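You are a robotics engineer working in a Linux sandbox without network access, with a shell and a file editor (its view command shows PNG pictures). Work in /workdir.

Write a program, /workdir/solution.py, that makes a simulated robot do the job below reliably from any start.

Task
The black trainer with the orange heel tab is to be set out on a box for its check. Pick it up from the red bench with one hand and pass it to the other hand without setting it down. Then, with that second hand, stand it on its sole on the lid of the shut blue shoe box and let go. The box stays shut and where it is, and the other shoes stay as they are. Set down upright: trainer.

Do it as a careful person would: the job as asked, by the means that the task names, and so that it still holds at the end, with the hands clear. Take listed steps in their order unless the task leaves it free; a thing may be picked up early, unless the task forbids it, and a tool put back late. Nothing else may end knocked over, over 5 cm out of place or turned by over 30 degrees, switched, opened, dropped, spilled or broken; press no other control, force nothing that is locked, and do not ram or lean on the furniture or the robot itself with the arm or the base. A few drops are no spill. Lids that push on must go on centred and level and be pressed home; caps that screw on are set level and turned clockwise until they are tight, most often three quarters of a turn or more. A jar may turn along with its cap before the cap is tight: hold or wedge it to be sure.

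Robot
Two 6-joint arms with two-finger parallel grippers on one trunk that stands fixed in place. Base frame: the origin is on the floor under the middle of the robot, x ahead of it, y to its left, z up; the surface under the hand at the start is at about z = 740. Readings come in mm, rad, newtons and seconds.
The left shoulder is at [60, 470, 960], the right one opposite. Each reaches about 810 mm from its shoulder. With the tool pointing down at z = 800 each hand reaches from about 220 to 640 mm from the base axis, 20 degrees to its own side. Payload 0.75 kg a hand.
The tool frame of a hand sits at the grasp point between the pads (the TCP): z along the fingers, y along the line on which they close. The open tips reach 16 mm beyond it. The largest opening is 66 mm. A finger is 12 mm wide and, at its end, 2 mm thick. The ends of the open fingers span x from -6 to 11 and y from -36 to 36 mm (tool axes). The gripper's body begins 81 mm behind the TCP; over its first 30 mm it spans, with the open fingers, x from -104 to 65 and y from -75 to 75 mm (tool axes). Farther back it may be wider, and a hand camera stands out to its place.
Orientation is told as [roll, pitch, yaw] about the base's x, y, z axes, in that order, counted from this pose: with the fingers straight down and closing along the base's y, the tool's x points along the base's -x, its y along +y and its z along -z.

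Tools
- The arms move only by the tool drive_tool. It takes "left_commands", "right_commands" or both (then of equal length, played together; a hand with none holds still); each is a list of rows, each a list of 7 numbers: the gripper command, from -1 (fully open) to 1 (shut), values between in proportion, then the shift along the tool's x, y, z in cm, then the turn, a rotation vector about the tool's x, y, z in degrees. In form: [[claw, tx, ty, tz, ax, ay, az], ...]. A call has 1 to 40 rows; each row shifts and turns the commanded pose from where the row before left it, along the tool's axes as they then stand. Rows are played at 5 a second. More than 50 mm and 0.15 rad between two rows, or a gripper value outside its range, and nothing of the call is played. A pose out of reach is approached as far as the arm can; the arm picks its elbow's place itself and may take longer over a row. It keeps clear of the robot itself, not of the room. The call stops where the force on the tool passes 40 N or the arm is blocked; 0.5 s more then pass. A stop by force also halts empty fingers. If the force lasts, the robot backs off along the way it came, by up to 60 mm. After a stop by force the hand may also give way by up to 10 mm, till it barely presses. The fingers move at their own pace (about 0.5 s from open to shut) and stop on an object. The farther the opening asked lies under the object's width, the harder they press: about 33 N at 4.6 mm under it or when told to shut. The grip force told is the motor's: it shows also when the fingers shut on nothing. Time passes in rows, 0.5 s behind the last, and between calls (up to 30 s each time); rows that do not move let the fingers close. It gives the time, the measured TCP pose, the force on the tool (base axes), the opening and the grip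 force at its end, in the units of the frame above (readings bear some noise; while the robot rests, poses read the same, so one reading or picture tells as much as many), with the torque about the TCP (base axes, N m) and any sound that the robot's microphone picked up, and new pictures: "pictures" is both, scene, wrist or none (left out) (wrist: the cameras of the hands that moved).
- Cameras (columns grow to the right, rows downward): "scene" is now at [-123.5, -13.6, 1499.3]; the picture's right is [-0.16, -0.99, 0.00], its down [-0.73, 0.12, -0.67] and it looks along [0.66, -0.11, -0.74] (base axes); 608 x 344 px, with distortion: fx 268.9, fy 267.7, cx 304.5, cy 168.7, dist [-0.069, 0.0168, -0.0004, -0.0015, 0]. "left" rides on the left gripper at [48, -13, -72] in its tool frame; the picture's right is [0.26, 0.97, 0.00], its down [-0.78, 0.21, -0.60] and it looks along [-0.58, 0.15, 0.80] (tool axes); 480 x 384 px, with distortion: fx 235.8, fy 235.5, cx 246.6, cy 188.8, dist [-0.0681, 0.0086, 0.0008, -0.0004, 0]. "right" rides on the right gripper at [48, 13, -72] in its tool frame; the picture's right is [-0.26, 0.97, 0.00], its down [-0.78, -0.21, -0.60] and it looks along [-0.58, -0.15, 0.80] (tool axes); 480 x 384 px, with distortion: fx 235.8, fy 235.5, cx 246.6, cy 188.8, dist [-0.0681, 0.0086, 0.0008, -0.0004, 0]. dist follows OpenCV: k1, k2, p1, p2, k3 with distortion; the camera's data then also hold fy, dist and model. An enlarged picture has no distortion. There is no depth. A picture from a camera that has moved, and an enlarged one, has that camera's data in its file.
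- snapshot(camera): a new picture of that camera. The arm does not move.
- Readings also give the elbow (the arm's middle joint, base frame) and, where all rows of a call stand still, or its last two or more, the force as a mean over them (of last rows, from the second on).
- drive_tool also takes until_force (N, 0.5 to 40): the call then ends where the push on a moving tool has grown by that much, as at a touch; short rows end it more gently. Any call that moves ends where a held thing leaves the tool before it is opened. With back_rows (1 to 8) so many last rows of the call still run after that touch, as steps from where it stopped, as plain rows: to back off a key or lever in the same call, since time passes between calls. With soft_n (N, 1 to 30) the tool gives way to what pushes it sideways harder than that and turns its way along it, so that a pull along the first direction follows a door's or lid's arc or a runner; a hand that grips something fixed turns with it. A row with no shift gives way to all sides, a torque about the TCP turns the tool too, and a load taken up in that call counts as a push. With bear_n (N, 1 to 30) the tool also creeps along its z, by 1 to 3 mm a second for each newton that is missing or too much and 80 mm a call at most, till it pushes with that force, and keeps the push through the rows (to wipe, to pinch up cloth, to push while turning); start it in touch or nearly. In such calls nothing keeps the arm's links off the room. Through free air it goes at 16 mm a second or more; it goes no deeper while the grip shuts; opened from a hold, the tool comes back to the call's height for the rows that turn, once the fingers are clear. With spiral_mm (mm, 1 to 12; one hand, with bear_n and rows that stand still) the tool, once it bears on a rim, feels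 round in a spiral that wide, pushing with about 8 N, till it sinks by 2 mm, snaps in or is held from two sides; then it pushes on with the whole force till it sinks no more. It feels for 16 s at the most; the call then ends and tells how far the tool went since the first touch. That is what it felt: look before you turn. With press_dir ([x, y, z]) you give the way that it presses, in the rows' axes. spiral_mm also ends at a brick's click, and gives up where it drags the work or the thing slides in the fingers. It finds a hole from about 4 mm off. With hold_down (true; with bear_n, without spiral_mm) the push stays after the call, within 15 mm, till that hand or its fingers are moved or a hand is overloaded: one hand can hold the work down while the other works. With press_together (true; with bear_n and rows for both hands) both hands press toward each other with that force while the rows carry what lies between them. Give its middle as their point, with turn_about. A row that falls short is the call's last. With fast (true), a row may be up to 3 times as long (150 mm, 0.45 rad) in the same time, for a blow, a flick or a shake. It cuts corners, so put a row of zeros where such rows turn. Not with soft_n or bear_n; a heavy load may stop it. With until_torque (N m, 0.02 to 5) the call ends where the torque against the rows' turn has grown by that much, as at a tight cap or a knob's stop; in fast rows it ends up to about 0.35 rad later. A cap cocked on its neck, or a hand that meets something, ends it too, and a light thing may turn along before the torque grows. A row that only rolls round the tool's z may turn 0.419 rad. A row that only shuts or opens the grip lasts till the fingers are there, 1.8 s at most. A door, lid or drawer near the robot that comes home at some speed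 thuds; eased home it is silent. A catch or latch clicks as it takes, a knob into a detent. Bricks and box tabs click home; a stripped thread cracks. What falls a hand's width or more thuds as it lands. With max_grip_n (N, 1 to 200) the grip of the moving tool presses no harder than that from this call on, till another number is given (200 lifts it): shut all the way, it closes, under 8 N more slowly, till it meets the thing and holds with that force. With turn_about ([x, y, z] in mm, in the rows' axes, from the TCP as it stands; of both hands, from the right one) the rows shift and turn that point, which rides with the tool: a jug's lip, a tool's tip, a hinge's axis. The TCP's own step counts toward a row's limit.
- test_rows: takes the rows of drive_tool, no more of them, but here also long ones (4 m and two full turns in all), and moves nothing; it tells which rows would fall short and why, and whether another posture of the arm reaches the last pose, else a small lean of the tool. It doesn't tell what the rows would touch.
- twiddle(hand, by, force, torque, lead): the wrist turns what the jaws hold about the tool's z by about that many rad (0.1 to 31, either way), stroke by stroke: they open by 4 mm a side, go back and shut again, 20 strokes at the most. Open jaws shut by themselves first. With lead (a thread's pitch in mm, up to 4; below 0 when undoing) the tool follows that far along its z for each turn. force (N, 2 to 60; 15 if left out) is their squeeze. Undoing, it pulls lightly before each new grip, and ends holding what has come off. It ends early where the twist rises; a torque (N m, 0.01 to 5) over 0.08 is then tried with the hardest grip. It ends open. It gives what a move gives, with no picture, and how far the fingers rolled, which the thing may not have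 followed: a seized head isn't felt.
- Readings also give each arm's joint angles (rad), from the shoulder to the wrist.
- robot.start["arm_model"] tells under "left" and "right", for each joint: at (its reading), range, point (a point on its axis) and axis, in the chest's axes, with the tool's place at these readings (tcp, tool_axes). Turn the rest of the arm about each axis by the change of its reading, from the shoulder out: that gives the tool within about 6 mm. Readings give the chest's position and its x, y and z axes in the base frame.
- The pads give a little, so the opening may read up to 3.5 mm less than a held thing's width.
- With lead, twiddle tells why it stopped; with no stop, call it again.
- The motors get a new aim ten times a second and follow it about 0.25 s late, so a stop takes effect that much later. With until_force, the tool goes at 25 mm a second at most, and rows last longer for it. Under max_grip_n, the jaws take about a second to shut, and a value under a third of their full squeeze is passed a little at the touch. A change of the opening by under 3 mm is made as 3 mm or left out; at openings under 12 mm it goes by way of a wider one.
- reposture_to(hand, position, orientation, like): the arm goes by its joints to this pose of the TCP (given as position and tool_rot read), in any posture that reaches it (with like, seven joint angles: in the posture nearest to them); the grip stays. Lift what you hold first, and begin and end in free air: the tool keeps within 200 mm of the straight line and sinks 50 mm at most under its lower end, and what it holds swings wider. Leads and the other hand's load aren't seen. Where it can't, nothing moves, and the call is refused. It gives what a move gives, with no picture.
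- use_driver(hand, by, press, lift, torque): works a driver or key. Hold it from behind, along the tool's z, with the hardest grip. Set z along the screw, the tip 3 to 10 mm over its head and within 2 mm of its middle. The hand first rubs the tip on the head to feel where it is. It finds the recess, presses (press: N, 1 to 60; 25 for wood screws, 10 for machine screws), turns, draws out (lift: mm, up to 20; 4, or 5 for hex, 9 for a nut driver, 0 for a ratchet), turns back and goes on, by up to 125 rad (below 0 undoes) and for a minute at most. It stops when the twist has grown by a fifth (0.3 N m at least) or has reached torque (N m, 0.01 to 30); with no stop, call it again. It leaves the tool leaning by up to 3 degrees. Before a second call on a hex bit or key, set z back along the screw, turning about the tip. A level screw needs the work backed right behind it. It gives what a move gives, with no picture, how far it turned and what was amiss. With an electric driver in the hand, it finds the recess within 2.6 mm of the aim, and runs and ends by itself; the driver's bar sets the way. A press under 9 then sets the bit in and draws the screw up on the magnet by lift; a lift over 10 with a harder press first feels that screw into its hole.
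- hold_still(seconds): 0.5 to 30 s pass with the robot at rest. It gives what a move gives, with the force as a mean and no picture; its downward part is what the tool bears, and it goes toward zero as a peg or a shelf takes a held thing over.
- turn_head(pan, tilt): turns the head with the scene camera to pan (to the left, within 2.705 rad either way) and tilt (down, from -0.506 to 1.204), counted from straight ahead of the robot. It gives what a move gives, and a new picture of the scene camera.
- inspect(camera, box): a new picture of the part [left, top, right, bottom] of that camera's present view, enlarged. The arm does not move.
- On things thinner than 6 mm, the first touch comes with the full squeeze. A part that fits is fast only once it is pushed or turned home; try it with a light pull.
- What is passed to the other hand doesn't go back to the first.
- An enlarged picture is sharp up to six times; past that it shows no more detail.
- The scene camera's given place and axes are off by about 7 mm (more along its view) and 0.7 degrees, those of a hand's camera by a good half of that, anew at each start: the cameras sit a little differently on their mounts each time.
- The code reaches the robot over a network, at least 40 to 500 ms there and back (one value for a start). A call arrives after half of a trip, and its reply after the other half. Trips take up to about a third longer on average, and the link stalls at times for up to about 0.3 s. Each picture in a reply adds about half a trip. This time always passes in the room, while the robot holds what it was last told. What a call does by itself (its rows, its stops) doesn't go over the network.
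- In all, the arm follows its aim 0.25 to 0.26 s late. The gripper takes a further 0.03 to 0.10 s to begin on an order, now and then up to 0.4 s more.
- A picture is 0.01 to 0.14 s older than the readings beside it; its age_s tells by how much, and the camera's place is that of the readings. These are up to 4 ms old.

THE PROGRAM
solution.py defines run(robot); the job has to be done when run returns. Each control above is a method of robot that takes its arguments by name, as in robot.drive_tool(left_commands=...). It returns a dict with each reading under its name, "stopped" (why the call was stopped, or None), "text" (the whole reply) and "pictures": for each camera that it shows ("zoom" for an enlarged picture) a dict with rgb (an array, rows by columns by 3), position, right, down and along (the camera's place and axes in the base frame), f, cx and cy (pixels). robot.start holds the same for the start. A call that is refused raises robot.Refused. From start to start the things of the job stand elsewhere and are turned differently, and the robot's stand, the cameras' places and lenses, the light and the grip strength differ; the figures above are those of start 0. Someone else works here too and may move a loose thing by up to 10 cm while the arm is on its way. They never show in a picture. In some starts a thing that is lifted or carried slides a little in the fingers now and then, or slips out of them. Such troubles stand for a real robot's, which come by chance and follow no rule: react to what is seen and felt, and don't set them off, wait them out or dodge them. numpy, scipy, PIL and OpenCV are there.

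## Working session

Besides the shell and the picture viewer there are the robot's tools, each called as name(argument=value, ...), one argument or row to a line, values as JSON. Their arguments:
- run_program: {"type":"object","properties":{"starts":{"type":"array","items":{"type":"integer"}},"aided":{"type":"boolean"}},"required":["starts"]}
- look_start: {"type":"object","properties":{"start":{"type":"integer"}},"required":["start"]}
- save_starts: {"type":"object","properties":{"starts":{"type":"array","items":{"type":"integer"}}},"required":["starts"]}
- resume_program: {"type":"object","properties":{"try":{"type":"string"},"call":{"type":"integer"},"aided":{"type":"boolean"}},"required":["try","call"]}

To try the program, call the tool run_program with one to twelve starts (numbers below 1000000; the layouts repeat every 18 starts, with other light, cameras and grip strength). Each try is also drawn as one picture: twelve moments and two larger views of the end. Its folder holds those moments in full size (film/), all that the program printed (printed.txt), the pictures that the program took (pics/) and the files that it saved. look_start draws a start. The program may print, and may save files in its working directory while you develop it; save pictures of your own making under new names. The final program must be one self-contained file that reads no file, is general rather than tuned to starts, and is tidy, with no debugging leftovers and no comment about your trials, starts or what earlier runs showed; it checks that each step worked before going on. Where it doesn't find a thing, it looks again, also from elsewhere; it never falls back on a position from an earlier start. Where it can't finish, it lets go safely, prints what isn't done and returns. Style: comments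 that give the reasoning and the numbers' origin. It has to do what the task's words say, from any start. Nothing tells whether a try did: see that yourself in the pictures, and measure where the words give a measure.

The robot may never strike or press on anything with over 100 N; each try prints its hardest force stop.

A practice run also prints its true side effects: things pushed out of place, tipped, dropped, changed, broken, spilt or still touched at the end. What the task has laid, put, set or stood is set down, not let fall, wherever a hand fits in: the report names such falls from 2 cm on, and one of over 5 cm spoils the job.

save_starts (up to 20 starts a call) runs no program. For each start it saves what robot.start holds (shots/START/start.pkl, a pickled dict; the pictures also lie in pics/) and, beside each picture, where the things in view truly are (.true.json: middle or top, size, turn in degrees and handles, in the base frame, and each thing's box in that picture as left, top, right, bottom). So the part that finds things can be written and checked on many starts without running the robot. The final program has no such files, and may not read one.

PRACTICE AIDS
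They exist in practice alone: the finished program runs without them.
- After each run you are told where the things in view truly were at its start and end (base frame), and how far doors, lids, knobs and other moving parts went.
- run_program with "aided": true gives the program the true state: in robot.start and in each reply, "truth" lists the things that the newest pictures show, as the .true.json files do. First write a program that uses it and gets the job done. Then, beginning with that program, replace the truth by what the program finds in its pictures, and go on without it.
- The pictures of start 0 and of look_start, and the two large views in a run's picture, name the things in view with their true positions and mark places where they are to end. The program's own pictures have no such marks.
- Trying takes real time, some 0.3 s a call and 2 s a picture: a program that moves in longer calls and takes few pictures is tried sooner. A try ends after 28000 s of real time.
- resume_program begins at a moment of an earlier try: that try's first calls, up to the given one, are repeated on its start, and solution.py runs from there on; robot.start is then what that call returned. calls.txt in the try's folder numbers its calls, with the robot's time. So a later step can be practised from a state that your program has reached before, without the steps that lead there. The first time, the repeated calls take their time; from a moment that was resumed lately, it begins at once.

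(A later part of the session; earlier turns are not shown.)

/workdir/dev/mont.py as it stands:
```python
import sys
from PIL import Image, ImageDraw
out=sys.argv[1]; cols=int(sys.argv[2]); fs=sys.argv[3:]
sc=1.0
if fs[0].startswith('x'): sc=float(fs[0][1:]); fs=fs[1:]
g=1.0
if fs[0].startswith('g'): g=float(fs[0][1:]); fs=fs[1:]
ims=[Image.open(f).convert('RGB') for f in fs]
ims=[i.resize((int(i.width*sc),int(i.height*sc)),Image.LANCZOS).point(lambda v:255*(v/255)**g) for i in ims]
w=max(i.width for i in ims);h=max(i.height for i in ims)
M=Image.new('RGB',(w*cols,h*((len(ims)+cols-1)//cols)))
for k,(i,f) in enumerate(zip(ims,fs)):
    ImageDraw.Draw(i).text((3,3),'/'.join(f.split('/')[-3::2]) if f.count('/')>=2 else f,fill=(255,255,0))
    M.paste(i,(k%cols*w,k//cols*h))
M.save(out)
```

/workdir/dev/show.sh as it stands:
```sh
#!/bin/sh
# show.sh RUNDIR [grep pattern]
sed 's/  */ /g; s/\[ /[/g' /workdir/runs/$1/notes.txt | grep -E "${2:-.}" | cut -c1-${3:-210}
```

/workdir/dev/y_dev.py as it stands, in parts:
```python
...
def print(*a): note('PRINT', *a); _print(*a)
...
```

```bash
cd /workdir; dev/show.sh 027_start66 . 250 | head -120 | grep -v 'follow l' | cut -c1-260
```

```text
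[4] m001 fing 157 0.97 [4.2 -3.5 -1.9] ypr [-0.2 -0.1 0.3] moved [4.2 -3.3 -1.9 0.3 -0.1 -0.2] 
[8] follow r 12 [-3.6 -1.7 5. -1.1 0.6 -0.2] short [0.8 -1.3 0.1 -0.9 0.2 0.9] [0.5 -0.8 0. -0.2 0. 0.5] [0. 0. 0.1 -0.3 0.1 0. ] q [-16.3 -20.4 105. 0. 95.4 -16.3] fw [0. 0. 1. 0.5 1. 0. ] F [13.2, -3.4, 6.5]
[8] m002 fing 176 0.97 [13.2 3.8 -7.7] ypr [0.2 -0.1 -0. ] moved [13.3 3.9 -7.6 -0. -0.1 0.2] 
[9] m003 shoe 187 0.86 [348. 173.1 738.1] ypr [24.2 0.3 -0.1] moved [24.2 -3.4 -1.9 -0.1 0.3 4.2] ([357.0, 158.0, 792.0], 24.0, 0, [740.0, 844.0])
[9] m004 shoe 65 0.06 [311.6 162.7 741.5] ypr [-160.3 0.2 0.4] moved [13.5 0.7 1.5 0.4 0.2 -0.3] ([357.0, 158.0, 792.0], 24.0, 0, [740.0, 844.0])
[9] m005 box 196 0.96 [460.5 -207.8 727.4] ypr [0.5 0.6 0.3] moved [-1.2 -0.8 -3.1 0.4 0.2 0.1] 
[16] m006 shoe 84 0.74 [349.8 156.2 744.9] ypr [25.9 -0. 1.2] moved [-5.4 -21.1 6.1 1.3 -0.2 1.7] 
[16] seen 0.35 0.74 84
[16] m007 shoe 84 0.73 [349.6 156.1 744.8] ypr [25.9 0. 1.2] moved [-0.3 -0.1 0. 0. 0. 0.1] 
[20] m008 shoe 25 0.40 [350.9 157.6 746.2] ypr [25.9 -0.2 1.1] moved [1.4 0.8 0.8 -0. -0.2 0.1] 
[20] seen 0.15 0.4 25
[20] m009 shoe 27 0.42 [351.3 158.9 746.9] ypr [26.5 -0.4 1.1] moved [0.8 -0.2 0.4 -0. -0.1 0.6] 
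[20] miss (0, 0, -95) [4.2 1. -4.5 0.1 0.6 0.4]
[25] m010 shoe 18 0.29 [351.7 159. 746. ] ypr [26. -0.4 1.2] moved [1.2 0.7 -0.5 0.1 -0.1 0.1] 
[25] seen 0.15 0.29 18
[25] m011 shoe 19 0.30 [351.8 159.1 746.1] ypr [26. -0.4 1.2] moved [0.1 -0. -0. 0. -0. 0.1] 
[25] miss (-2, 0, -60) [2. 1.2 -2.7 -0.1 0.5 -0.2]
[29] m012 shoe 22 0.32 [351.1 159.1 744.8] ypr [25.8 -0.4 1.5] moved [-0.5 0.4 -1.2 0.3 0. -0.1] 
[29] seen 0.15 0.32 22
[29] m013 shoe 22 0.33 [351.5 158.4 744.9] ypr [25.4 -0.4 1.5] moved [0.1 0.2 0.1 0. -0. -0.5] 
[29] miss (-2, 0, -32) [1.6 1.2 -2.7 0.1 0.6 -0.2]
[32] m014 shoe 44 0.47 [350.7 160.5 744.7] ypr [25.9 -0.6 1.7] moved [-0. 1. -0.7 0.3 -0.3 0. ] 
[32] seen 0.15 0.47 44
[32] m015 shoe 44 0.46 [351.4 159.7 745.1] ypr [25.4 -0.7 1.8] moved [0.2 0.1 0.1 0. -0.1 -0.5] 
[32] miss (0, 0, 0) [0.3 -0.7 -0.4 0.1 0.2 0.2]
[40] heel 18.3
[42] kept 0.08
[42] m016 shoe 39 0.41 [345.5 159.5 787.1] ypr [24.4 -4.3 5.3] moved [-6. -1.2 2.6 2.5 -3.9 -0.9] 
[42] slide [-2. -7.5 1.6 -3.9 2.7 -0.3] 18.3
[42] goal [330. 150. 980.] ypr [-125. -30. 0.]
[52] kept -1.44
[52] m017 shoe 101 0.96 [323.3 148.4 981.3] ypr [-124.7 -30.9 -0.6] moved [4.7 -1.5 0. -0. -0.5 0.1] 
[52] slide [-1.5 4.3 1.4 -0.5 -0.1 0.1] 17.7
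[52] m018 shoe 257 0.89 [329.5 171.9 963.3] ypr [-122.3 -34.2 -9.1] moved [-31.7 -6.5 -12.2 -7.2 -3.5 1.7] ([345.0, 175.0, 1024.0], -123.0, 36, [896.0, 1151.0])
[52] meeting [-23.6 -13. -5.7 -7.7 -4.4 1.9]
[54] kept 0.97
[54] slide [0. 0. 0. -0. 0. 0.] 17.7
[54] m019 shoe 267 0.89 [323.1 150. 980.9] ypr [-125. -30.2 -1.4] moved [-24.3 -9.4 -10.9 -8.2 -3.5 1.3] ([337.0, 156.0, 1038.0], -125.0, 31, [923.0, 1154.0])
[54] meeting [3.9 -5.6 -1.2 -1.3 -0.2 0. ]
[60] follow r 22 [0.5 2.5 -3.4 -0.1 0.4 0.1] short [-0.3 0.7 -0.7 0.8 -0.3 -0.9] [0.5 -0.8 -0.4 0.2 -0.2 0. ] [-0.2 0.4 0.1 -0.3 0.1 0. ] q [67.3 -2.3 91.9 -13.7 42.1 -70.4] fw [1. 1. 0. 0. 0. 0.] F [-3.1, -9.4, -6.9]
[60] m020 shoe 119 0.56 [316.2 147.7 1002.6] ypr [-126.1 -28. 2.7] moved [16.9 -7.9 12.2 3.5 2.2 -1. ] 
[60] seen 0.35 0.56 119
[60] m021 shoe 109 0.56 [319.6 152.6 998.3] ypr [-125.7 -27.9 2.6] moved [-7.2 0.3 -1.4 0.1 0.2 0.4] 
[65] follow r 7 [-0.1 1.1 -2.7 0.1 0.2 -0.2] short [-0.3 0.5 -0.6 0.7 -0. -0.4] [0.5 -0.8 -0.8 0.6 -0.2 0. ] [-0.3 0.7 0.1 -0.3 0.1 -0.3] q [73.3 4.4 87.2 -24.4 40.8 -61.5] fw [1. 1. 0. 0. 0. 1.] F [-2.3, -12.9, -8.7]
[65] m022 shoe 166 0.54 [314. 146.4 1005.9] ypr [-124.6 -28.4 2.5] moved [3.5 0.9 2.3 0.5 -0.3 1.4] 
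[65] seen 0.15 0.54 166
[65] m023 shoe 160 0.54 [314. 146. 1006.3] ypr [-124.3 -28.4 2.4] moved [0.5 0.6 0.1 0. 0. 0.2] 
[65] miss (40, 0, -70) [-2.9 3.6 0.4 0.4 1.5 0.5]
[69] follow r 6 [1.1 0.1 0. 0. 0.3 -0.2] short [0. 0. -0.1 0.5 -0.1 -0.1] [0.5 -0.8 -0.8 0.6 -0.2 -0. ] [-0.3 0.7 0.1 0. 0.1 -0.3] q [74.3 11.4 81.9 -24.3 39.3 -61.2] fw [1. 1. 0. 1. 0. 0.] F [-3.2, -16.7, -8.8]
[69] m024 shoe 195 0.61 [314.4 151.5 1004.9] ypr [-124. -27.5 1.4] moved [-4. -1.4 -0.1 -0.9 0.9 0.5] 
[69] seen 0.15 0.61 195
[69] m025 shoe 207 0.62 [314.8 152.7 1005. ] ypr [-123.6 -27. 0.9] moved [-0.8 0.4 -0. -0.3 0.5 0.4] 
[69] miss (15, 0, -30) [2. -0.3 -4.1 -0.9 0.9 -1. ]
[74] follow r 5 [-0.4 -1.1 0.7 0.1 0.3 -0. ] short [-0.1 -0.3 0.5 0.4 -0.3 -0.4] [0.5 -0.8 -0.5 0.9 -0.4 -0. ] [-0.4 0.6 0.1 0. 0.1 -0.5] q [75. 17.3 78. -26. 36.7 -58.1] fw [1. 1. 0. 0. 0. 1.] F [2.6, 8.7, 6.0]
[74] m026 shoe 121 0.37 [313.4 151.1 1005.8] ypr [-123.2 -27.6 1. ] moved [1.1 0.5 0.6 0. -0.1 0.7] 
[74] seen 0.15 0.37 121
[74] m027 shoe 119 0.38 [313.4 151.1 1005.8] ypr [-123.1 -27.6 1.1] moved [0.1 0.2 0. 0.1 0. 0.1] 
[74] miss (0, 0, 0) [-1.1 -0.7 2. 0.2 1. 0.2]
[77] toe 40.6
[85] kept -0.66
[85] m028 shoe 131 0.67 [307.5 142.9 998.8] ypr [-124.1 -32.1 1.7] moved [3.7 -2.4 -1.7 0.3 -4. -0.5] 
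[85] slide [2.4 -1.4 3.2 4. -0.5 0.2] 39.7
[91] follow r 22 [-3.2 0.3 -1.5 -0.3 -0.4 0.4] short [-0.4 -0. 0.3 -0.4 0.2 -0.1] [0.3 -0.8 -0.5 0.9 -0.4 -0. ] [-0.4 0.5 0.2 -0.2 0.3 -0.5] q [65.3 2.4 130. -93.2 60. 39.5] fw [0. 1. 1. 1. 1. 1.] F [1.1, 1.7, -0.4]
[91] kept 0.65
[91] m029 shoe 177 0.92 [461.1 -206.1 942.3] ypr [179.5 -12.5 1.2] moved [-0.1 -0.1 -1.3 1.5 -0.3 -1.3] 
[91] slide [0.5 -1.3 -0.3 0.2 -1.4 1.3] 39.7
[91] m030 shoe 130 0.76 [459. -203.3 938. ] ypr [176.4 -14.5 2.1] moved [-0.2 -7.3 -1.6 0.1 -2.1 -3. ] ([483.0, -229.0, 989.0], 176.0, 14, [904.0, 1073.0])
[91] over lid [17.5 -4.5 61.6 1.1 -2.6 -3.9]
[91] m031 box 61 0.98 [462.2 -208.6 725.9] ypr [-179.7 -0.1 -0.1] moved [-1.7 0.9 -1.6 -0.1 -0.1 -0.1] 
[93] follow r 2 [-0.5 5. 0.1 -1. 0.5 -0.1] short [-0.3 -0.5 0.3 -1.3 0.2 0.5] [0.1 -1.1 -0.5 0.1 -0.3 -0. ] [-0.4 0.5 0.4 -0.2 0.3 -0.2] q [63.1 1.4 135.4 -102.9 57.6 49. ] fw [0. 0. 1. 0. 0. 1.] F [0.5, 2.5, 0.3]
[93] kept 0.91
[93] slide [0. 0. -0. 0. 0. 0.] 39.7
[93] m032 shoe 124 0.75 [465.6 -209. 929.5] ypr [179.8 -12.7 -0. ] moved [-2.4 -6.9 0.3 -0.2 -1.8 -3.1] ([487.0, -236.0, 981.0], 180.0, 12, [899.0, 1062.0])
[93] over lid [10.9 0.4 54.3 -0.2 -0.7 -0.5]
[93] m033 box 70 1.00 [462.3 -208.4 725.6] ypr [-179.5 -0.1 -0.3] moved [-0.1 -0.2 -1.8 -0.3 -0.1 0.1] 
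[96] follow r 3 [2.2 0. 0.6 -0.3 0.6 0.1] short [0.2 0.1 0.1 -0.7 0.1 0.4] [0.1 -1.1 -0.5 -0.3 -0.3 -0. ] [-0.3 0.6 0.5 -0.2 0.3 0. ] q [63.4 7.6 137.4 -107.3 59.6 57.6] fw [0.6 1. 1. 0. 1. 1. ] F [0.2, -2.8, -0.3]
[96] kept 0.9
[96] slide [0. -0. -0. -0. -0. -0.] 39.7
[96] m034 shoe 120 0.75 [465.1 -209.4 900.1] ypr [179.7 -12.8 -1.7] moved [-1.9 -8.3 2.7 -2. -2.2 -3.2] ([487.0, -237.0, 952.0], 180.0, 11, [872.0, 1032.0])
[96] over lid [5.5 1.1 25.4 -1.9 -0.7 -0.8]
[99] follow r 3 [0.2 -5.1 0.4 0.6 0.1 0.1] short [0.2 0.5 0.2 0.1 -0.2 0.4] [0.2 -1.1 -0.5 -0.3 -0.3 -0. ] [-0.3 0.9 0.6 -0.2 0.2 0.3] q [63.3 13.8 138.4 -111.5 62.2 63.8] fw [0.5 1. 1. 0. 1. 1. ] F [1.3, -0.7, 1.9]
[99] kept 0.68
[99] m035 shoe 144 0.65 [468. -213. 878.7] ypr [-175.6 -8.2 1.2] moved [0.3 0.7 0.6 0. 1.1 0.6] 
[99] slide [0. -0. -0. -0. -0. 0.] 39.7
[99] m036 shoe 131 0.80 [464.6 -209.7 876.5] ypr [179.8 -11.8 -0.3] moved [0.7 -7.9 3.4 -2.3 -2.5 -3.8] ([488.0, -235.0, 930.0], -180.0, 10, [855.0, 1005.0])
[99] over lid [1.1 1.3 2.3 -0.5 0.2 -0.6]
[99] tip [80.7 -1.7 50.2] 5.281721174329979
[104] follow r 9 [-3.1 -8.1 -3.6 1.1 -0.8 0. ] short [-0. 0.9 0.3 0.6 -0.1 0.3] [0.2 -0.5 -0.3 -0.3 -0.4 0.1] [-0.3 0.9 0.6 0.2 0.2 0.3] q [60.2 5.9 135.6 -85.3 39.4 36.5] fw [0. 0. 0. 1. 0. 0.] F [-0.5, 3.0, 3.8]
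[104] roll 42 60.0
[106] follow r 4 [-4.9 -12. -6. 1.7 -1.1 -0.6] short [-0.3 1.4 0.4 0.7 -0.5 1. ] [0.1 -0.5 -0.3 0.1 -0.7 0.1] [-0.3 1.8 0.8 0.2 0.2 0.9] q [60.1 7.5 135.9 -87.8 39.3 39.6] fw [0.3 1. 1. 0. 0. 1. ] F [-4.5, -4.2, 11.6]
[106] roll 42.0 60.6
[106] rolled [-4.9 -12. -6. 1.7 -1.1 -0.6] 60.6 [-4.5, -4.2, 11.6] 6.7
[106] m037 shoe 176 0.65 [466. -209.7 862. ] ypr [-176.6 2.5 -0.1] moved [-1. -4.3 14.7 -1.6 -0. -0.6] 
[106] wrist [98. -2.5 26.6] ypr [92.8 0.3 -130.3]
[106] m038 shoe 120 0.53 [467.6 -209.8 851.4] ypr [179.3 -1.1 -0.4] moved [-5.7 0.2 3.9 -0.4 -1.1 -0.5] ([475.0, -233.0, 911.0], 180.0, 0, [859.0, 964.0])
[106] over lid [-5.2 1.5 3.9 -0.4 -1.1 -1.2]
[111] follow r 5 [4.7 5.6 3.6 -0.6 1. -0.6] short [0.3 -0.8 -0.4 -0.2 -0.1 0.1] [0.1 -0.9 -0.3 0.1 -0.7 0.2] [-0.2 1.8 0.6 0. 0.1 0.9] q [67.9 -1.3 137.4 -77.4 45.5 32. ] fw [1. 0. 1. 1. 1. 0.] F [3.3, 2.1, -6.4]
[114] follow r 8 [2.5 0.8 2.1 0.3 0.5 0.1] short [0.1 -0.2 -0.5 0.5 -0.1 -0.8] [0.1 -1.1 -0.6 0.1 -0.7 -0.3] [-0.1 1.8 0.6 0.3 0. 0.9] q [83.1 -13.3 137.7 -61.2 61.1 22.3] fw [1. 0. 0. 1. 1. 0.] F [3.8, -2.5, -4.6]
[119] REPLY ["right joints allow a turn about the tool's z of: [3.316, -2.618]", 'heard: pop']
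[119] follow r 17 [0.3 -0.4 2.4 -1. -0.3 -0. ] short [1. 0.1 -0.5 -1.1 0.4 0.9] [0.6 -1. -0.9 0.1 -0.7 0.2] [-0.1 1.8 0.6 -0.3 0.3 0.9] q [-16.3 -20.4 105. 0. 95.4 -16.3] fw [0. 0. 0. 1. 1. 0.] F [-8.3, 1.2, -6.6]
[120] m039 shoe 32 -0.76 [590.5 -761.1 859.1] ypr [152.5 0. -0. ] moved [0. -7.4 -0.9 -0. 0. -7.5] ([347.0, -680.0, 869.0], 115.0, 48, [725.0, 1012.0])
[120] m040 shoe 42 -0.50 [611.1 -793.2 871.1] ypr [-16.1 0.5 0. ] moved [30.4 -15.8 11.1 -0. 0.5 3.9] ([347.0, -680.0, 869.0], 115.0, 48, [725.0, 1012.0])
[120] m041 shoe 44 0.10 [115.1 429.3 858.9] ypr [77.6 0. -0.1] moved [-12.4 -20.5 -1.1 -0.1 0. 7.6] ([347.0, -680.0, 869.0], 115.0, 48, [725.0, 1012.0])
[120] m042 shoe 86 0.24 [124.9 431.2 860.4] ypr [-85.9 -0.3 0.8] moved [7.3 29.2 0.4 0.9 -0.1 24.1] ([347.0, -680.0, 869.0], 115.0, 48, [725.0, 1012.0])
[120] m043 shoe 32 -0.51 [647.7 208.3 865.6] ypr [90.3 0.1 0.1] moved [-7.7 -27.7 5.6 0.1 0.1 0.3] ([347.0, -680.0, 869.0], 115.0, 47, [725.0, 1012.0])
[120] m044 shoe 47 -0.55 [647.7 202.3 861.4] ypr [-83.2 -0.2 -0.1] moved [13.7 27.7 1.4 -0.1 -0.2 6.8] ([347.0, -680.0, 869.0], 115.0, 47, [725.0, 1012.0])
[120] m045 shoe 96 -0.24 [298.7 -354.2 855.2] ypr [85.9 -0.3 -0.5] moved [-2.2 -6.7 -4.8 -0.5 -0.3 -4.1] ([347.0, -680.0, 869.0], 115.0, 47, [725.0, 1012.0])
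[120] m046 shoe 69 -0.32 [280.1 -363.3 866.8] ypr [-83.6 -0.6 0. ] moved [11.3 -11.9 6.8 0. -0.6 6.4] ([347.0, -680.0, 869.0], 115.0, 47, [725.0, 1012.0])
[120] m047 shoe 40 -0.60 [384.2 -537.4 741.5] ypr [3.9 0. 0.1] moved [11.7 -3.5 1.5 0.1 0. -6.1] ([347.0, -680.0, 869.0], 115.0, 47, [725.0, 1012.0])
```

View /workdir/runs/027_start66/film.png

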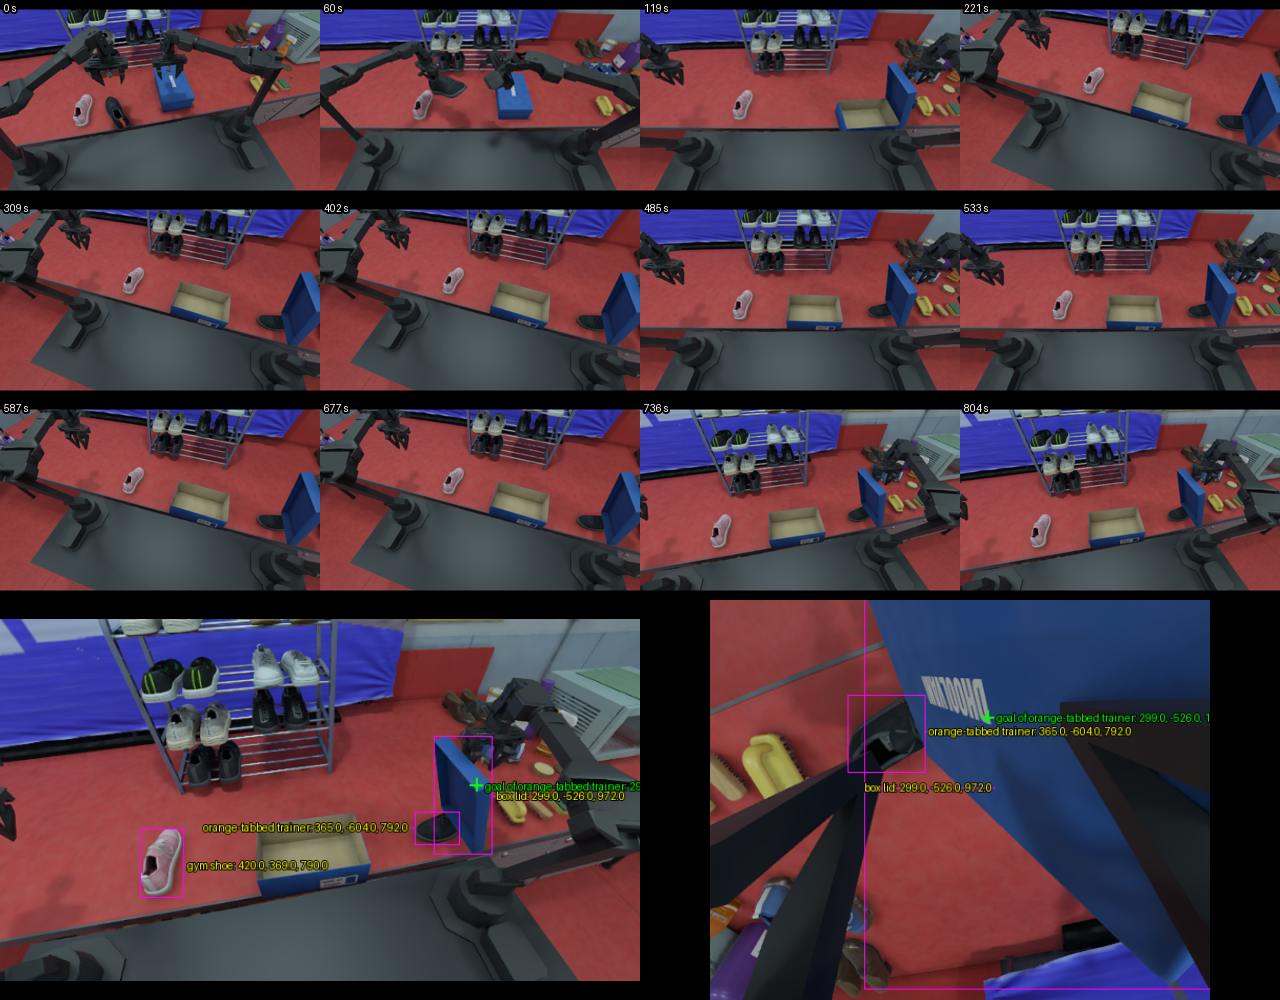

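```bash
cd /workdir/dev; cat rel.py; python rel.py 021 023 026 027; cd ..; python dev/mont.py /tmp/m.png 3 runs/027_start66/m02[68].jpg runs/027_start66/m03[5678].jpg
```

```text
import re,glob,sys,numpy as np
rows=[]
for f in sorted(glob.glob('/workdir/runs/0*/notes.txt')):
    if int(f[14:17]) not in map(int,sys.argv[1:]): continue
    L=[re.sub(r'\[ ','[',re.sub(' +',' ',l)) for l in open(f).read().split('\n')]
    for i,l in enumerate(L):
        if '] rolled' in l:
            T=lambda l: eval(l[l.index('(['):])
            before=[T(x) for x in L[:i] if '([' in x][-1]; after=[T(x) for x in L[i:] if '([' in x]
            w=float(re.search(r'\] ([\d.]+) \[',l)[1])
            tip=[x for x in L[:i] if '] tip' in x][-1]
            rows.append((w,f[14:-10],tip[9:32],l[12:28],L[i+2][10:],'tilt',before[2],after[0][2],after[0][3],'dx',after[0][0][0]-before[0][0],after[1][0][0]-after[0][0][0]))
for r in sorted(rows): print(*r)
58.9 021_start24  [89.9 -17.1 48.2] 0.31  [-2. -2.9 -5.2  t [106.1 -19.5 27.1] ypr [85.6 -14.3 -134.7] tilt 13 5 [857.0, 984.0] dx -18.0 -4.0
59.5 023_start64 [85.8 -10.9 49.6] 2.949  [-0.4 -1.6 -3.1 t [106.1 -10.6 27.9] ypr [82. -10.1 -132.8] tilt 12 0 [859.0, 963.0] dx -15.0 0.0
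59.5 027_start77  [86.9 -12.3 49.3] 3.49  [-1.5 -3.4 -4.5 t [105.2 -13.1 26.8] ypr [89.1 -10.2 -133.9] tilt 13 4 [857.0, 979.0] dx -16.0 -4.0
59.7 023_start60  [85. -8.2 49.7] 5.8423  [-2.5 -3.2 -5.  t [103.2 -7.9 28. ] ypr [87.5 -6.7 -131.9] tilt 13 4 [857.0, 979.0] dx -14.0 -3.0
59.8 023_start59 [86. -9.4 51.2] 4.09476 [-3.7 -0.3 -4.2   [102.2 -10.6 27.4] ypr [92.1 -6.9 -132.9] tilt 12 3 [858.0, 975.0] dx -20.0 -2.0
60.1 023_start24  [84.1 -11.8 50.4] 3.44  [-2. -1.4 -4.1  t [105.2 -9.6 28. ] ypr [90. -7.6 -133.1] tilt 11 2 [858.0, 970.0] dx -14.0 0.0
60.1 027_start78 [88.1 -7.8 50.6] 4.0213  [-2.8 -0.1 -2.7 t [103.5 -9.8 27.1] ypr [87. -7.5 -132.9] tilt 12 2 [858.0, 971.0] dx -17.0 -2.0
60.5 027_start86 [83.8 0.1 50.6] 4.67196 [-1.4 -0.6 -1.9   [100.8 -1.9 27.8] ypr [88.5 -0.7 -130.5] tilt 11 0 [859.0, 963.0] dx -18.0 0.0
60.6 027_start66 [80.7 -1.7 50.2] 5.2817  [-4.9 -12. -6.  t [98. -2.5 26.6] ypr [92.8 0.3 -130.3] tilt 10 0 [859.0, 964.0] dx -13.0 -128.0
60.7 026_start69 [88.1 -5.3 51.7] 2.0044 [-2.2 0.1 -0.7 0  [103.8 -9.1 27.8] ypr [85.2 -6.8 -132.7] tilt 12 0 [859.0, 964.0] dx -18.0 0.0
60.8 021_start51 [89.9 -13.9 49.4] 2.298 [-1.2 -1.1 -3. 0  [106. -14.5 27.9] ypr [86.7 -13.9 -137.1] tilt 12 1 [859.0, 968.0] dx -18.0 -1.0
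60.8 023_start54  [85.4 -3.2 51.9] 4.984  [-5. -5.4 -7.4  t [98.7 -7.1 26.6] ypr [94.9 -2.4 -129.3] tilt 13 7 [856.0, 994.0] dx -21.0 -6.0
60.8 026_start50  [82.6 4.3 50.1] 5.9232  [-0.8 -1.3 -1.1 t [103.8 3.8 27.9] ypr [89.5 3.1 -133.7] tilt 12 1 [859.0, 968.0] dx -16.0 -1.0
60.8 026_start65  [87. -10.2 50.4] 2.629  [-2.1 -2.2 -3.2 t [104.6 -8. 28.4] ypr [93.1 -4.6 -134.6] tilt 13 0 [859.0, 963.0] dx -19.0 0.0
61.0 021_start37  [85.9 -11.9 50. ] 3.16  [-1.6 -4. -6. 1 t [105.8 -11.1 27.3] ypr [86.2 -11.5 -136.7] tilt 12 4 [857.0, 980.0] dx -15.0 -4.0
61.0 027_start84  [81.7 -0.6 51.4] 5.986  [-6. -9.2 -4.8  t [97.9 -1.5 27.8] ypr [93.4 2.8 -129.5] tilt 11 0 [859.0, 963.0] dx -14.0 0.0
61.2 026_start67 [82.5 -0.3 50.6] 6.7470 [-5.2 -3.9 -4.6   [99.9 1.7 31.2] ypr [105.8 -4.1 -136.6] tilt 10 0 [859.0, 963.0] dx -17.0 0.0
61.2 026_start73  [84.8 -4.7 51.7] 3.540  [-3.7 -2.4 -7.9 t [99.3 -4.2 28.6] ypr [90.6 -2.5 -130.8] tilt 12 2 [858.0, 971.0] dx -22.0 -1.0
61.2 027_start80 [81.6 -5.6 49.7] 6.2010 [-3.3 -0. -3.8 0  [99.9 -4.9 26.8] ypr [93.3 -3.1 -131. ] tilt 11 1 [859.0, 969.0] dx -18.0 0.0
61.3 023_start56  [82.8 -6.8 51.5] 3.900  [-5.4 -1. -5.9  t [99.9 -6.5 27.6] ypr [97.7 0.7 -130.7] tilt 12 0 [859.0, 963.0] dx -25.0 1.0
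61.4 026_start54  [85.7 2.9 51.3] 4.9826  [-4.1 -1.8 -3.2 t [99.5 -2.6 27.2] ypr [96.2 5.4 -130.1] tilt 14 4 [857.0, 981.0] dx -22.0 -4.0
61.4 026_start75 [81.8 -6.2 49.5] 5.8981 [-4.5 -5.2 -5.6   [98.8 -6.8 25.7] ypr [90.5 -5.3 -130.4] tilt 11 0 [859.0, 963.0] dx -13.0 0.0
61.4 027_start83  [83.2 -9.6 50.9] 3.250  [0.6 -1. -2. 0. t [102.9 -9.1 28.8] ypr [89.7 -8. -134. ] tilt 13 1 [859.0, 965.0] dx -14.0 0.0
61.5 021_start52  [82.4 -17.3 48.6] 1.21  [-2.1 -1.6 -2.5 t [105.7 -14.2 26.8] ypr [90.1 -12.7 -136.9] tilt 11 2 [858.0, 970.0] dx -10.0 -1.0
61.5 023_start57  [86.2 -7.6 49.5] 5.386  [-2.4 0.2 -2.3  t [104.8 -7.7 28. ] ypr [89.5 -7.3 -135.4] tilt 14 0 [859.0, 963.0] dx -19.0 0.0
61.5 026_start68  [87.9 -1.5 51.3] 7.217  [-0.1 -2. -0.2  t [103.9 -2.2 28.3] ypr [90.3 -0.9 -133.7] tilt 11 1 [859.0, 968.0] dx -20.0 -1.0
61.5 027_start85 [83.2 -1.8 50.3] 5.8323  [-3.9 -2.5 -3.5 t [100.2 2. 31. ] ypr [103. -3.1 -135.4] tilt 10 0 [859.0, 963.0] dx -16.0 0.0
61.6 021_start53 [81.2 -11.2 49. ] 3.214 [-1.4 -1.4 -5. 0  [107.1 -7.7 28.8] ypr [90.2 -6.6 -136.4] tilt 13 2 [858.0, 971.0] dx -13.0 -1.0
61.6 023_start62 [90.9 -3.2 52. ] 2.7808 [-1.9 -0.7 -1.8   [99.7 -4.8 27.5] ypr [91.8 0.2 -130.6] tilt 13 3 [858.0, 976.0] dx -25.0 -3.0
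61.6 026_start70  [86.1 -5.6 50.7] 6.520  [-4.7 -3.8 -5.2 t [101.1 -4.4 28.4] ypr [90.7 -3.1 -132.6] tilt 11 3 [858.0, 974.0] dx -16.0 -3.0
61.6 027_start79  [83.6 -4.7 51.8] 3.154  [-3.6 -1.8 -4.9 t [100.3 -3.5 28.2] ypr [90.9 -3.3 -131.7] tilt 11 2 [858.0, 969.0] dx -14.0 -1.0
61.9 027_start76 [82.4 0.5 51.2] 4.11129 [-2.4 0.6 -4.2 0  [99.2 -1.8 27.8] ypr [90.5 0.9 -130.8] tilt 12 1 [859.0, 967.0] dx -21.0 -1.0
62.0 023_start58  [85. -7.2 50.7] 4.7731  [-3.6 -3.7 -5.1 t [100.3 -5.3 27.6] ypr [91.9 -1.7 -132. ] tilt 11 2 [858.0, 970.0] dx -23.0 -2.0
62.0 026_start71 [89.5 -2.4 52.8] 0.9285 [-2.4 -2.5 -0.9   [99.8 -3. 28.6] ypr [91.2 0.6 -132. ] tilt 11 1 [859.0, 966.0] dx -20.0 -1.0
62.0 027_start81  [90.4 -1.5 52.7] 3.777  [-3. -0.3 -3.6  t [100. -4.4 27.8] ypr [90.1 0.2 -131.7] tilt 12 1 [858.0, 969.0] dx -26.0 -1.0
62.2 023_start61 [87.2 -6.7 50.2] 6.5495  [-0.2 -0.6 -0.4 t [105.2 -4.8 29.4] ypr [87.8 -4. -134.2] tilt 12 0 [859.0, 964.0] dx -14.0 0.0
62.3 021_start45  [85.4 -7.6 51.6] 1.029  [-1.4 -2.1 -4.5 t [104.7 -7.6 28.4] ypr [91.6 -6.4 -136.9] tilt 11 2 [858.0, 973.0] dx -15.0 -2.0
62.3 023_start63  [83.8 -6.8 50.9] 3.738  [-3.8 -1.4 -5.1 t [99.8 -7.1 27.3] ypr [91.5 -2.9 -131.9] tilt 13 3 [858.0, 975.0] dx -18.0 -3.0
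62.3 027_start82  [85.5 4.2 50.6] 4.3411  [-1.5 -2.8 -1.1 t [104.5 4.8 28.4] ypr [87.1 5. -137.2] tilt 12 1 [859.0, 968.0] dx -14.0 -1.0
62.4 023_start52 [85.4 -2.1 51. ] 6.3567 [-1.7 -1.7 -2.8   [100.8 -2.5 28.4] ypr [90.8 -0.9 -132.8] tilt 10 1 [859.0, 968.0] dx -15.0 -1.0
62.7 026_start39  [86.5 3.8 51.4] 4.3784  [-4. -7. -3.4 1 t [100.1 2.2 27.6] ypr [89.1 3.2 -133.9] tilt 8 0 [859.0, 963.0] dx -11.0 0.0
63.8 021_start26 [79.6 -4.3 50.6] 5.1246  [-2.8 -1.6 -2.8 t [103.5 -4.1 28.9] ypr [94.4 -0.1 -137. ] tilt 12 3 [858.0, 974.0] dx -11.0 -3.0
64.3 021_start50 [82.5 0.2 50.7] 5.97124 [-2.3 -4.6 -4.7   [103. -2.8 28. ] ypr [90.9 0.8 -136.7] tilt 12 3 [858.0, 974.0] dx -19.0 -2.0
64.5 021_start39  [87. -0.5 52.3] 4.5180  [-3.3 -6.2 -4.  t [103.7 -3. 29.6] ypr [88.2 -1.7 -137.9] tilt 11 0 [859.0, 963.0] dx -16.0 -1.0
64.8 021_start49 [81.2 -0.7 51.7] 2.7176 [-2.4 -2.5 -1.3   [103.5 -3.9 29.7] ypr [95.7 4.4 -138. ] tilt 10 1 [859.0, 967.0] dx -11.0 -1.0
65.6 021_start55  [86. -0.1 50.6] 5.5303  [-2.6 -1.6 -4.2 t [105.1 -0.9 29.8] ypr [87.8 -0.4 -140.6] tilt 13 1 [859.0, 968.0] dx -18.0 -20.0
65.9 021_start54 [90.2 -14.4 48.9] -9.02 [-0.7 -7.7 -6.1   [105. -10.2 29.6] ypr [91.6 1.5 -140.7] tilt 12 8 [856.0, 997.0] dx -25.0 -30.0
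```

View /tmp/m.png

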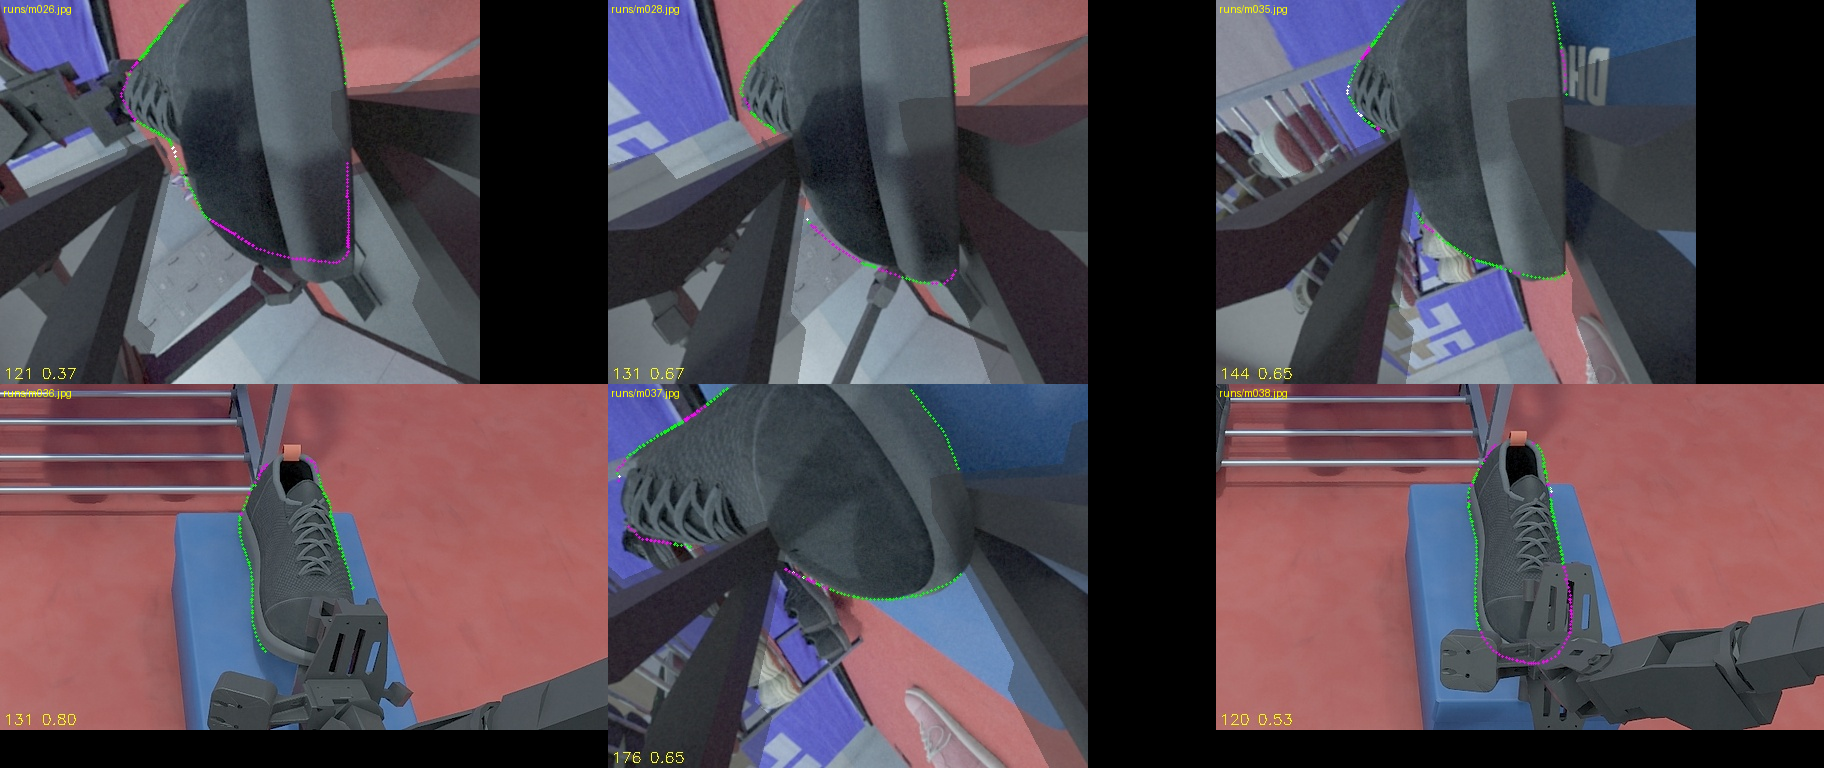

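```bash
cd /workdir/dev; cat > rel2.py <<'P'
import re,glob,sys,numpy as np
num=lambda s:[float(x) for x in re.findall(r'-?\d+\.?\d*',s)]
rows=[]
for f in sorted(glob.glob('/workdir/runs/0*/notes.txt')):
    if int(f[14:17]) not in map(int,sys.argv[1:]): continue
    L=open(f).read().split('\n')
    for i,l in enumerate(L):
        if '] rolled' in l:
            T=lambda l: eval(l[l.index('(['):])
            tilt=lambda t: (t[0][2]-911)/2.15   # from centre height
            before=[T(x) for x in L[:i] if '([' in x][-1]; after=[T(x) for x in L[i:] if '([' in x][0]
            ob=num([x for x in L[:i] if 'over lid' in x][-1].split('over lid')[1]); oa=num([x for x in L[i:] if 'over lid' in x][0].split('over lid')[1])
            m=num(l.split('rolled')[1]); w=num(L[i+2].split('wrist')[1]); wp=num(L[i+1].split('ypr')[1])
            th=-w[5]-90
            upmiss=-(m[1]*np.cos(np.radians(th))+m[2]*np.sin(np.radians(th)))
            low=w[2]-(m[6]/2+2)*np.cos(np.radians(th))
            rows.append((round(tilt(after),1),f[14:-10],'head pitch %.1f z %.1f toe %.1f'%(-oa[4],oa[2],oa[2]-100*np.radians(oa[4])),'wrist pitch %.1f'%-wp[1],'| upmiss %.1f Fz %.1f th %.0f low %.1f'%(upmiss,m[9],th,low),'| before: true toe %.1f head toe %.1f'%(before[0][2]-859-52*np.cos(np.radians(before[2]))+100*np.radians(before[2]), ob[2]+26.6+100*np.radians(12-ob[4]))))
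for r in sorted(rows): print(*r)
P
python rel2.py 021 023 026 027
```

```text
0.0 021_start39 head pitch 1.0 z -0.9 toe 0.8 wrist pitch 3.3 | upmiss 7.1 Fz 4.6 th 48 low 6.6 | before: true toe 42.2 head toe 47.4
0.0 023_start56 head pitch 0.5 z 1.5 toe 2.4 wrist pitch -3.9 | upmiss 4.6 Fz 1.7 th 41 low 2.8 | before: true toe 45.1 head toe 51.0
0.0 023_start57 head pitch 1.4 z 1.8 toe 4.2 wrist pitch 3.6 | upmiss 1.5 Fz 0.0 th 45 low 5.0 | before: true toe 56.0 head toe 53.7
0.0 023_start61 head pitch 1.2 z 1.8 toe 3.9 wrist pitch 4.8 | upmiss 0.7 Fz -0.2 th 44 low 5.7 | before: true toe 45.1 head toe 45.8
0.0 023_start64 head pitch -0.2 z 3.3 toe 3.0 wrist pitch 2.9 | upmiss 3.3 Fz 6.3 th 43 low 4.6 | before: true toe 45.1 head toe 49.5
0.0 026_start39 head pitch 2.8 z 2.1 toe 7.0 wrist pitch 2.6 | upmiss 7.4 Fz 2.6 th 44 low 3.6 | before: true toe 35.5 head toe 40.2
0.0 026_start65 head pitch -2.4 z 1.4 toe -2.8 wrist pitch 2.0 | upmiss 3.8 Fz 3.6 th 45 low 5.3 | before: true toe 50.0 head toe 51.8
0.0 026_start67 head pitch 1.4 z 1.3 toe 3.7 wrist pitch -5.5 | upmiss 6.0 Fz 8.2 th 47 low 8.8 | before: true toe 39.2 head toe 46.9
0.0 026_start69 head pitch 1.7 z 0.2 toe 3.2 wrist pitch 2.2 | upmiss 0.4 Fz -0.3 th 43 low 4.0 | before: true toe 46.1 head toe 48.5
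0.0 026_start75 head pitch -1.7 z 0.7 toe -2.3 wrist pitch 3.9 | upmiss 7.6 Fz 6.6 th 40 low 0.8 | before: true toe 42.2 head toe 48.0
0.0 027_start66 head pitch 1.1 z 3.9 toe 5.8 wrist pitch -2.5 | upmiss 13.0 Fz 11.6 th 40 low 2.0 | before: true toe 37.2 head toe 49.5
0.0 027_start84 head pitch 0.5 z 4.3 toe 5.2 wrist pitch -1.0 | upmiss 10.2 Fz 8.1 th 40 low 2.7 | before: true toe 41.2 head toe 50.6
0.0 027_start85 head pitch 0.9 z 0.8 toe 2.4 wrist pitch -4.2 | upmiss 4.2 Fz 2.1 th 45 low 8.0 | before: true toe 38.2 head toe 45.7
0.0 027_start86 head pitch 1.2 z 1.8 toe 3.9 wrist pitch -3.0 | upmiss 1.7 Fz -0.7 th 40 low 3.3 | before: true toe 42.2 head toe 45.4
0.5 026_start71 head pitch 1.5 z 1.6 toe 4.2 wrist pitch 1.1 | upmiss 2.5 Fz -0.4 th 42 low 4.1 | before: true toe 42.2 head toe 46.9
0.5 027_start83 head pitch -0.7 z 0.5 toe -0.7 wrist pitch 1.1 | upmiss 2.1 Fz 1.1 th 44 low 5.3 | before: true toe 51.0 head toe 48.8
0.9 021_start49 head pitch 0.7 z 0.4 toe 1.6 wrist pitch 0.8 | upmiss 2.6 Fz 0.4 th 48 low 6.7 | before: true toe 45.2 head toe 47.5
0.9 021_start51 head pitch 3.1 z 1.2 toe 6.6 wrist pitch 2.2 | upmiss 2.9 Fz 1.8 th 47 low 5.8 | before: true toe 45.1 head toe 46.8
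0.9 021_start55 head pitch 1.2 z 3.0 toe 5.1 wrist pitch 2.5 | upmiss 4.3 Fz 2.4 th 51 low 7.7 | before: true toe 50.0 head toe 49.1
0.9 023_start52 head pitch 1.9 z -0.8 toe 2.5 wrist pitch 2.3 | upmiss 3.1 Fz -0.6 th 43 low 4.0 | before: true toe 43.2 head toe 43.3
0.9 026_start50 head pitch 1.6 z 2.9 toe 5.7 wrist pitch -1.6 | upmiss 1.7 Fz 0.8 th 44 low 4.5 | before: true toe 46.1 head toe 46.7
0.9 026_start68 head pitch 2.8 z 2.3 toe 7.2 wrist pitch -1.8 | upmiss 1.6 Fz -1.4 th 44 low 4.6 | before: true toe 43.2 head toe 44.1
0.9 027_start76 head pitch 1.3 z 2.3 toe 4.6 wrist pitch -1.0 | upmiss 2.3 Fz 1.6 th 41 low 2.9 | before: true toe 46.1 head toe 47.1
0.9 027_start82 head pitch 0.9 z 4.4 toe 6.0 wrist pitch 1.4 | upmiss 2.7 Fz -0.5 th 47 low 5.9 | before: true toe 46.1 head toe 47.0
1.4 021_start52 head pitch 3.2 z 2.2 toe 7.8 wrist pitch 3.5 | upmiss 2.9 Fz 1.1 th 47 low 4.4 | before: true toe 43.2 head toe 44.2
1.4 023_start24 head pitch 3.6 z 3.2 toe 9.5 wrist pitch 3.1 | upmiss 3.8 Fz 0.2 th 43 low 4.6 | before: true toe 46.2 head toe 47.1
1.4 023_start58 head pitch 1.7 z 2.3 toe 5.3 wrist pitch -0.8 | upmiss 6.2 Fz 3.0 th 42 low 3.1 | before: true toe 43.2 head toe 45.6
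1.4 027_start79 head pitch 2.0 z 3.4 toe 6.9 wrist pitch 5.2 | upmiss 4.6 Fz 3.1 th 42 low 3.7 | before: true toe 43.2 head toe 44.8
1.4 027_start80 head pitch 2.2 z 1.9 toe 5.7 wrist pitch 1.1 | upmiss 2.5 Fz 1.5 th 41 low 2.2 | before: true toe 43.2 head toe 45.3
1.4 027_start81 head pitch 1.3 z 2.5 toe 4.8 wrist pitch 2.0 | upmiss 2.6 Fz 1.0 th 42 low 3.2 | before: true toe 46.1 head toe 47.8
1.9 021_start53 head pitch 2.7 z 3.3 toe 8.0 wrist pitch 2.9 | upmiss 4.6 Fz 1.3 th 46 low 6.2 | before: true toe 49.0 head toe 49.0
1.9 026_start73 head pitch 3.4 z 5.6 toe 11.5 wrist pitch 3.8 | upmiss 7.0 Fz 2.7 th 41 low 3.9 | before: true toe 46.1 head toe 46.2
1.9 027_start78 head pitch 3.5 z 1.3 toe 7.4 wrist pitch 3.6 | upmiss 1.9 Fz 2.0 th 43 low 3.6 | before: true toe 51.1 head toe 46.5
2.3 021_start26 head pitch 3.0 z 6.4 toe 11.6 wrist pitch 2.3 | upmiss 3.1 Fz 0.2 th 47 low 5.8 | before: true toe 47.1 head toe 45.3
2.3 021_start45 head pitch 3.0 z 4.5 toe 9.7 wrist pitch 3.4 | upmiss 4.7 Fz 0.2 th 47 low 5.7 | before: true toe 43.2 head toe 44.2
2.3 021_start50 head pitch 3.2 z 5.2 toe 10.8 wrist pitch -0.0 | upmiss 6.6 Fz 1.6 th 47 low 4.6 | before: true toe 46.1 head toe 47.9
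2.3 023_start59 head pitch 3.3 z 0.2 toe 6.0 wrist pitch 1.1 | upmiss 3.1 Fz 0.3 th 43 low 4.0 | before: true toe 49.1 head toe 43.7
2.3 023_start63 head pitch 2.1 z 5.5 toe 9.2 wrist pitch 3.8 | upmiss 4.4 Fz 2.3 th 42 low 2.6 | before: true toe 49.0 head toe 46.0
2.3 026_start70 head pitch 4.6 z 6.8 toe 14.8 wrist pitch 3.5 | upmiss 6.3 Fz 3.2 th 43 low 4.3 | before: true toe 46.2 head toe 46.8
2.8 023_start62 head pitch 2.7 z 3.3 toe 8.0 wrist pitch 3.4 | upmiss 1.7 Fz 0.9 th 41 low 2.6 | before: true toe 50.0 head toe 46.8
3.3 023_start60 head pitch 3.3 z 2.2 toe 8.0 wrist pitch 5.5 | upmiss 5.7 Fz 2.3 th 42 low 4.3 | before: true toe 49.0 head toe 42.5
3.3 027_start77 head pitch 3.6 z 0.7 toe 7.0 wrist pitch 2.5 | upmiss 5.6 Fz 3.9 th 44 low 3.9 | before: true toe 51.0 head toe 43.9
3.7 021_start37 head pitch 3.5 z 2.0 toe 8.1 wrist pitch 6.2 | upmiss 7.1 Fz 3.1 th 47 low 5.0 | before: true toe 46.1 head toe 41.0
3.7 026_start54 head pitch 2.1 z 0.2 toe 3.9 wrist pitch 1.3 | upmiss 3.4 Fz 0.8 th 40 low 2.2 | before: true toe 54.0 head toe 49.9
4.2 021_start24 head pitch 4.4 z -0.9 toe 6.8 wrist pitch 6.7 | upmiss 5.7 Fz 1.5 th 45 low 4.7 | before: true toe 52.0 head toe 42.1
6.5 023_start54 head pitch 5.2 z 4.2 toe 13.3 wrist pitch 4.2 | upmiss 8.9 Fz 3.2 th 39 low 1.5 | before: true toe 50.0 head toe 41.0
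7.0 021_start54 head pitch -2.2 z -1.4 toe -5.2 wrist pitch 6.9 | upmiss 9.6 Fz 4.7 th 51 low 7.5 | before: true toe 46.1 head toe 45.7
```

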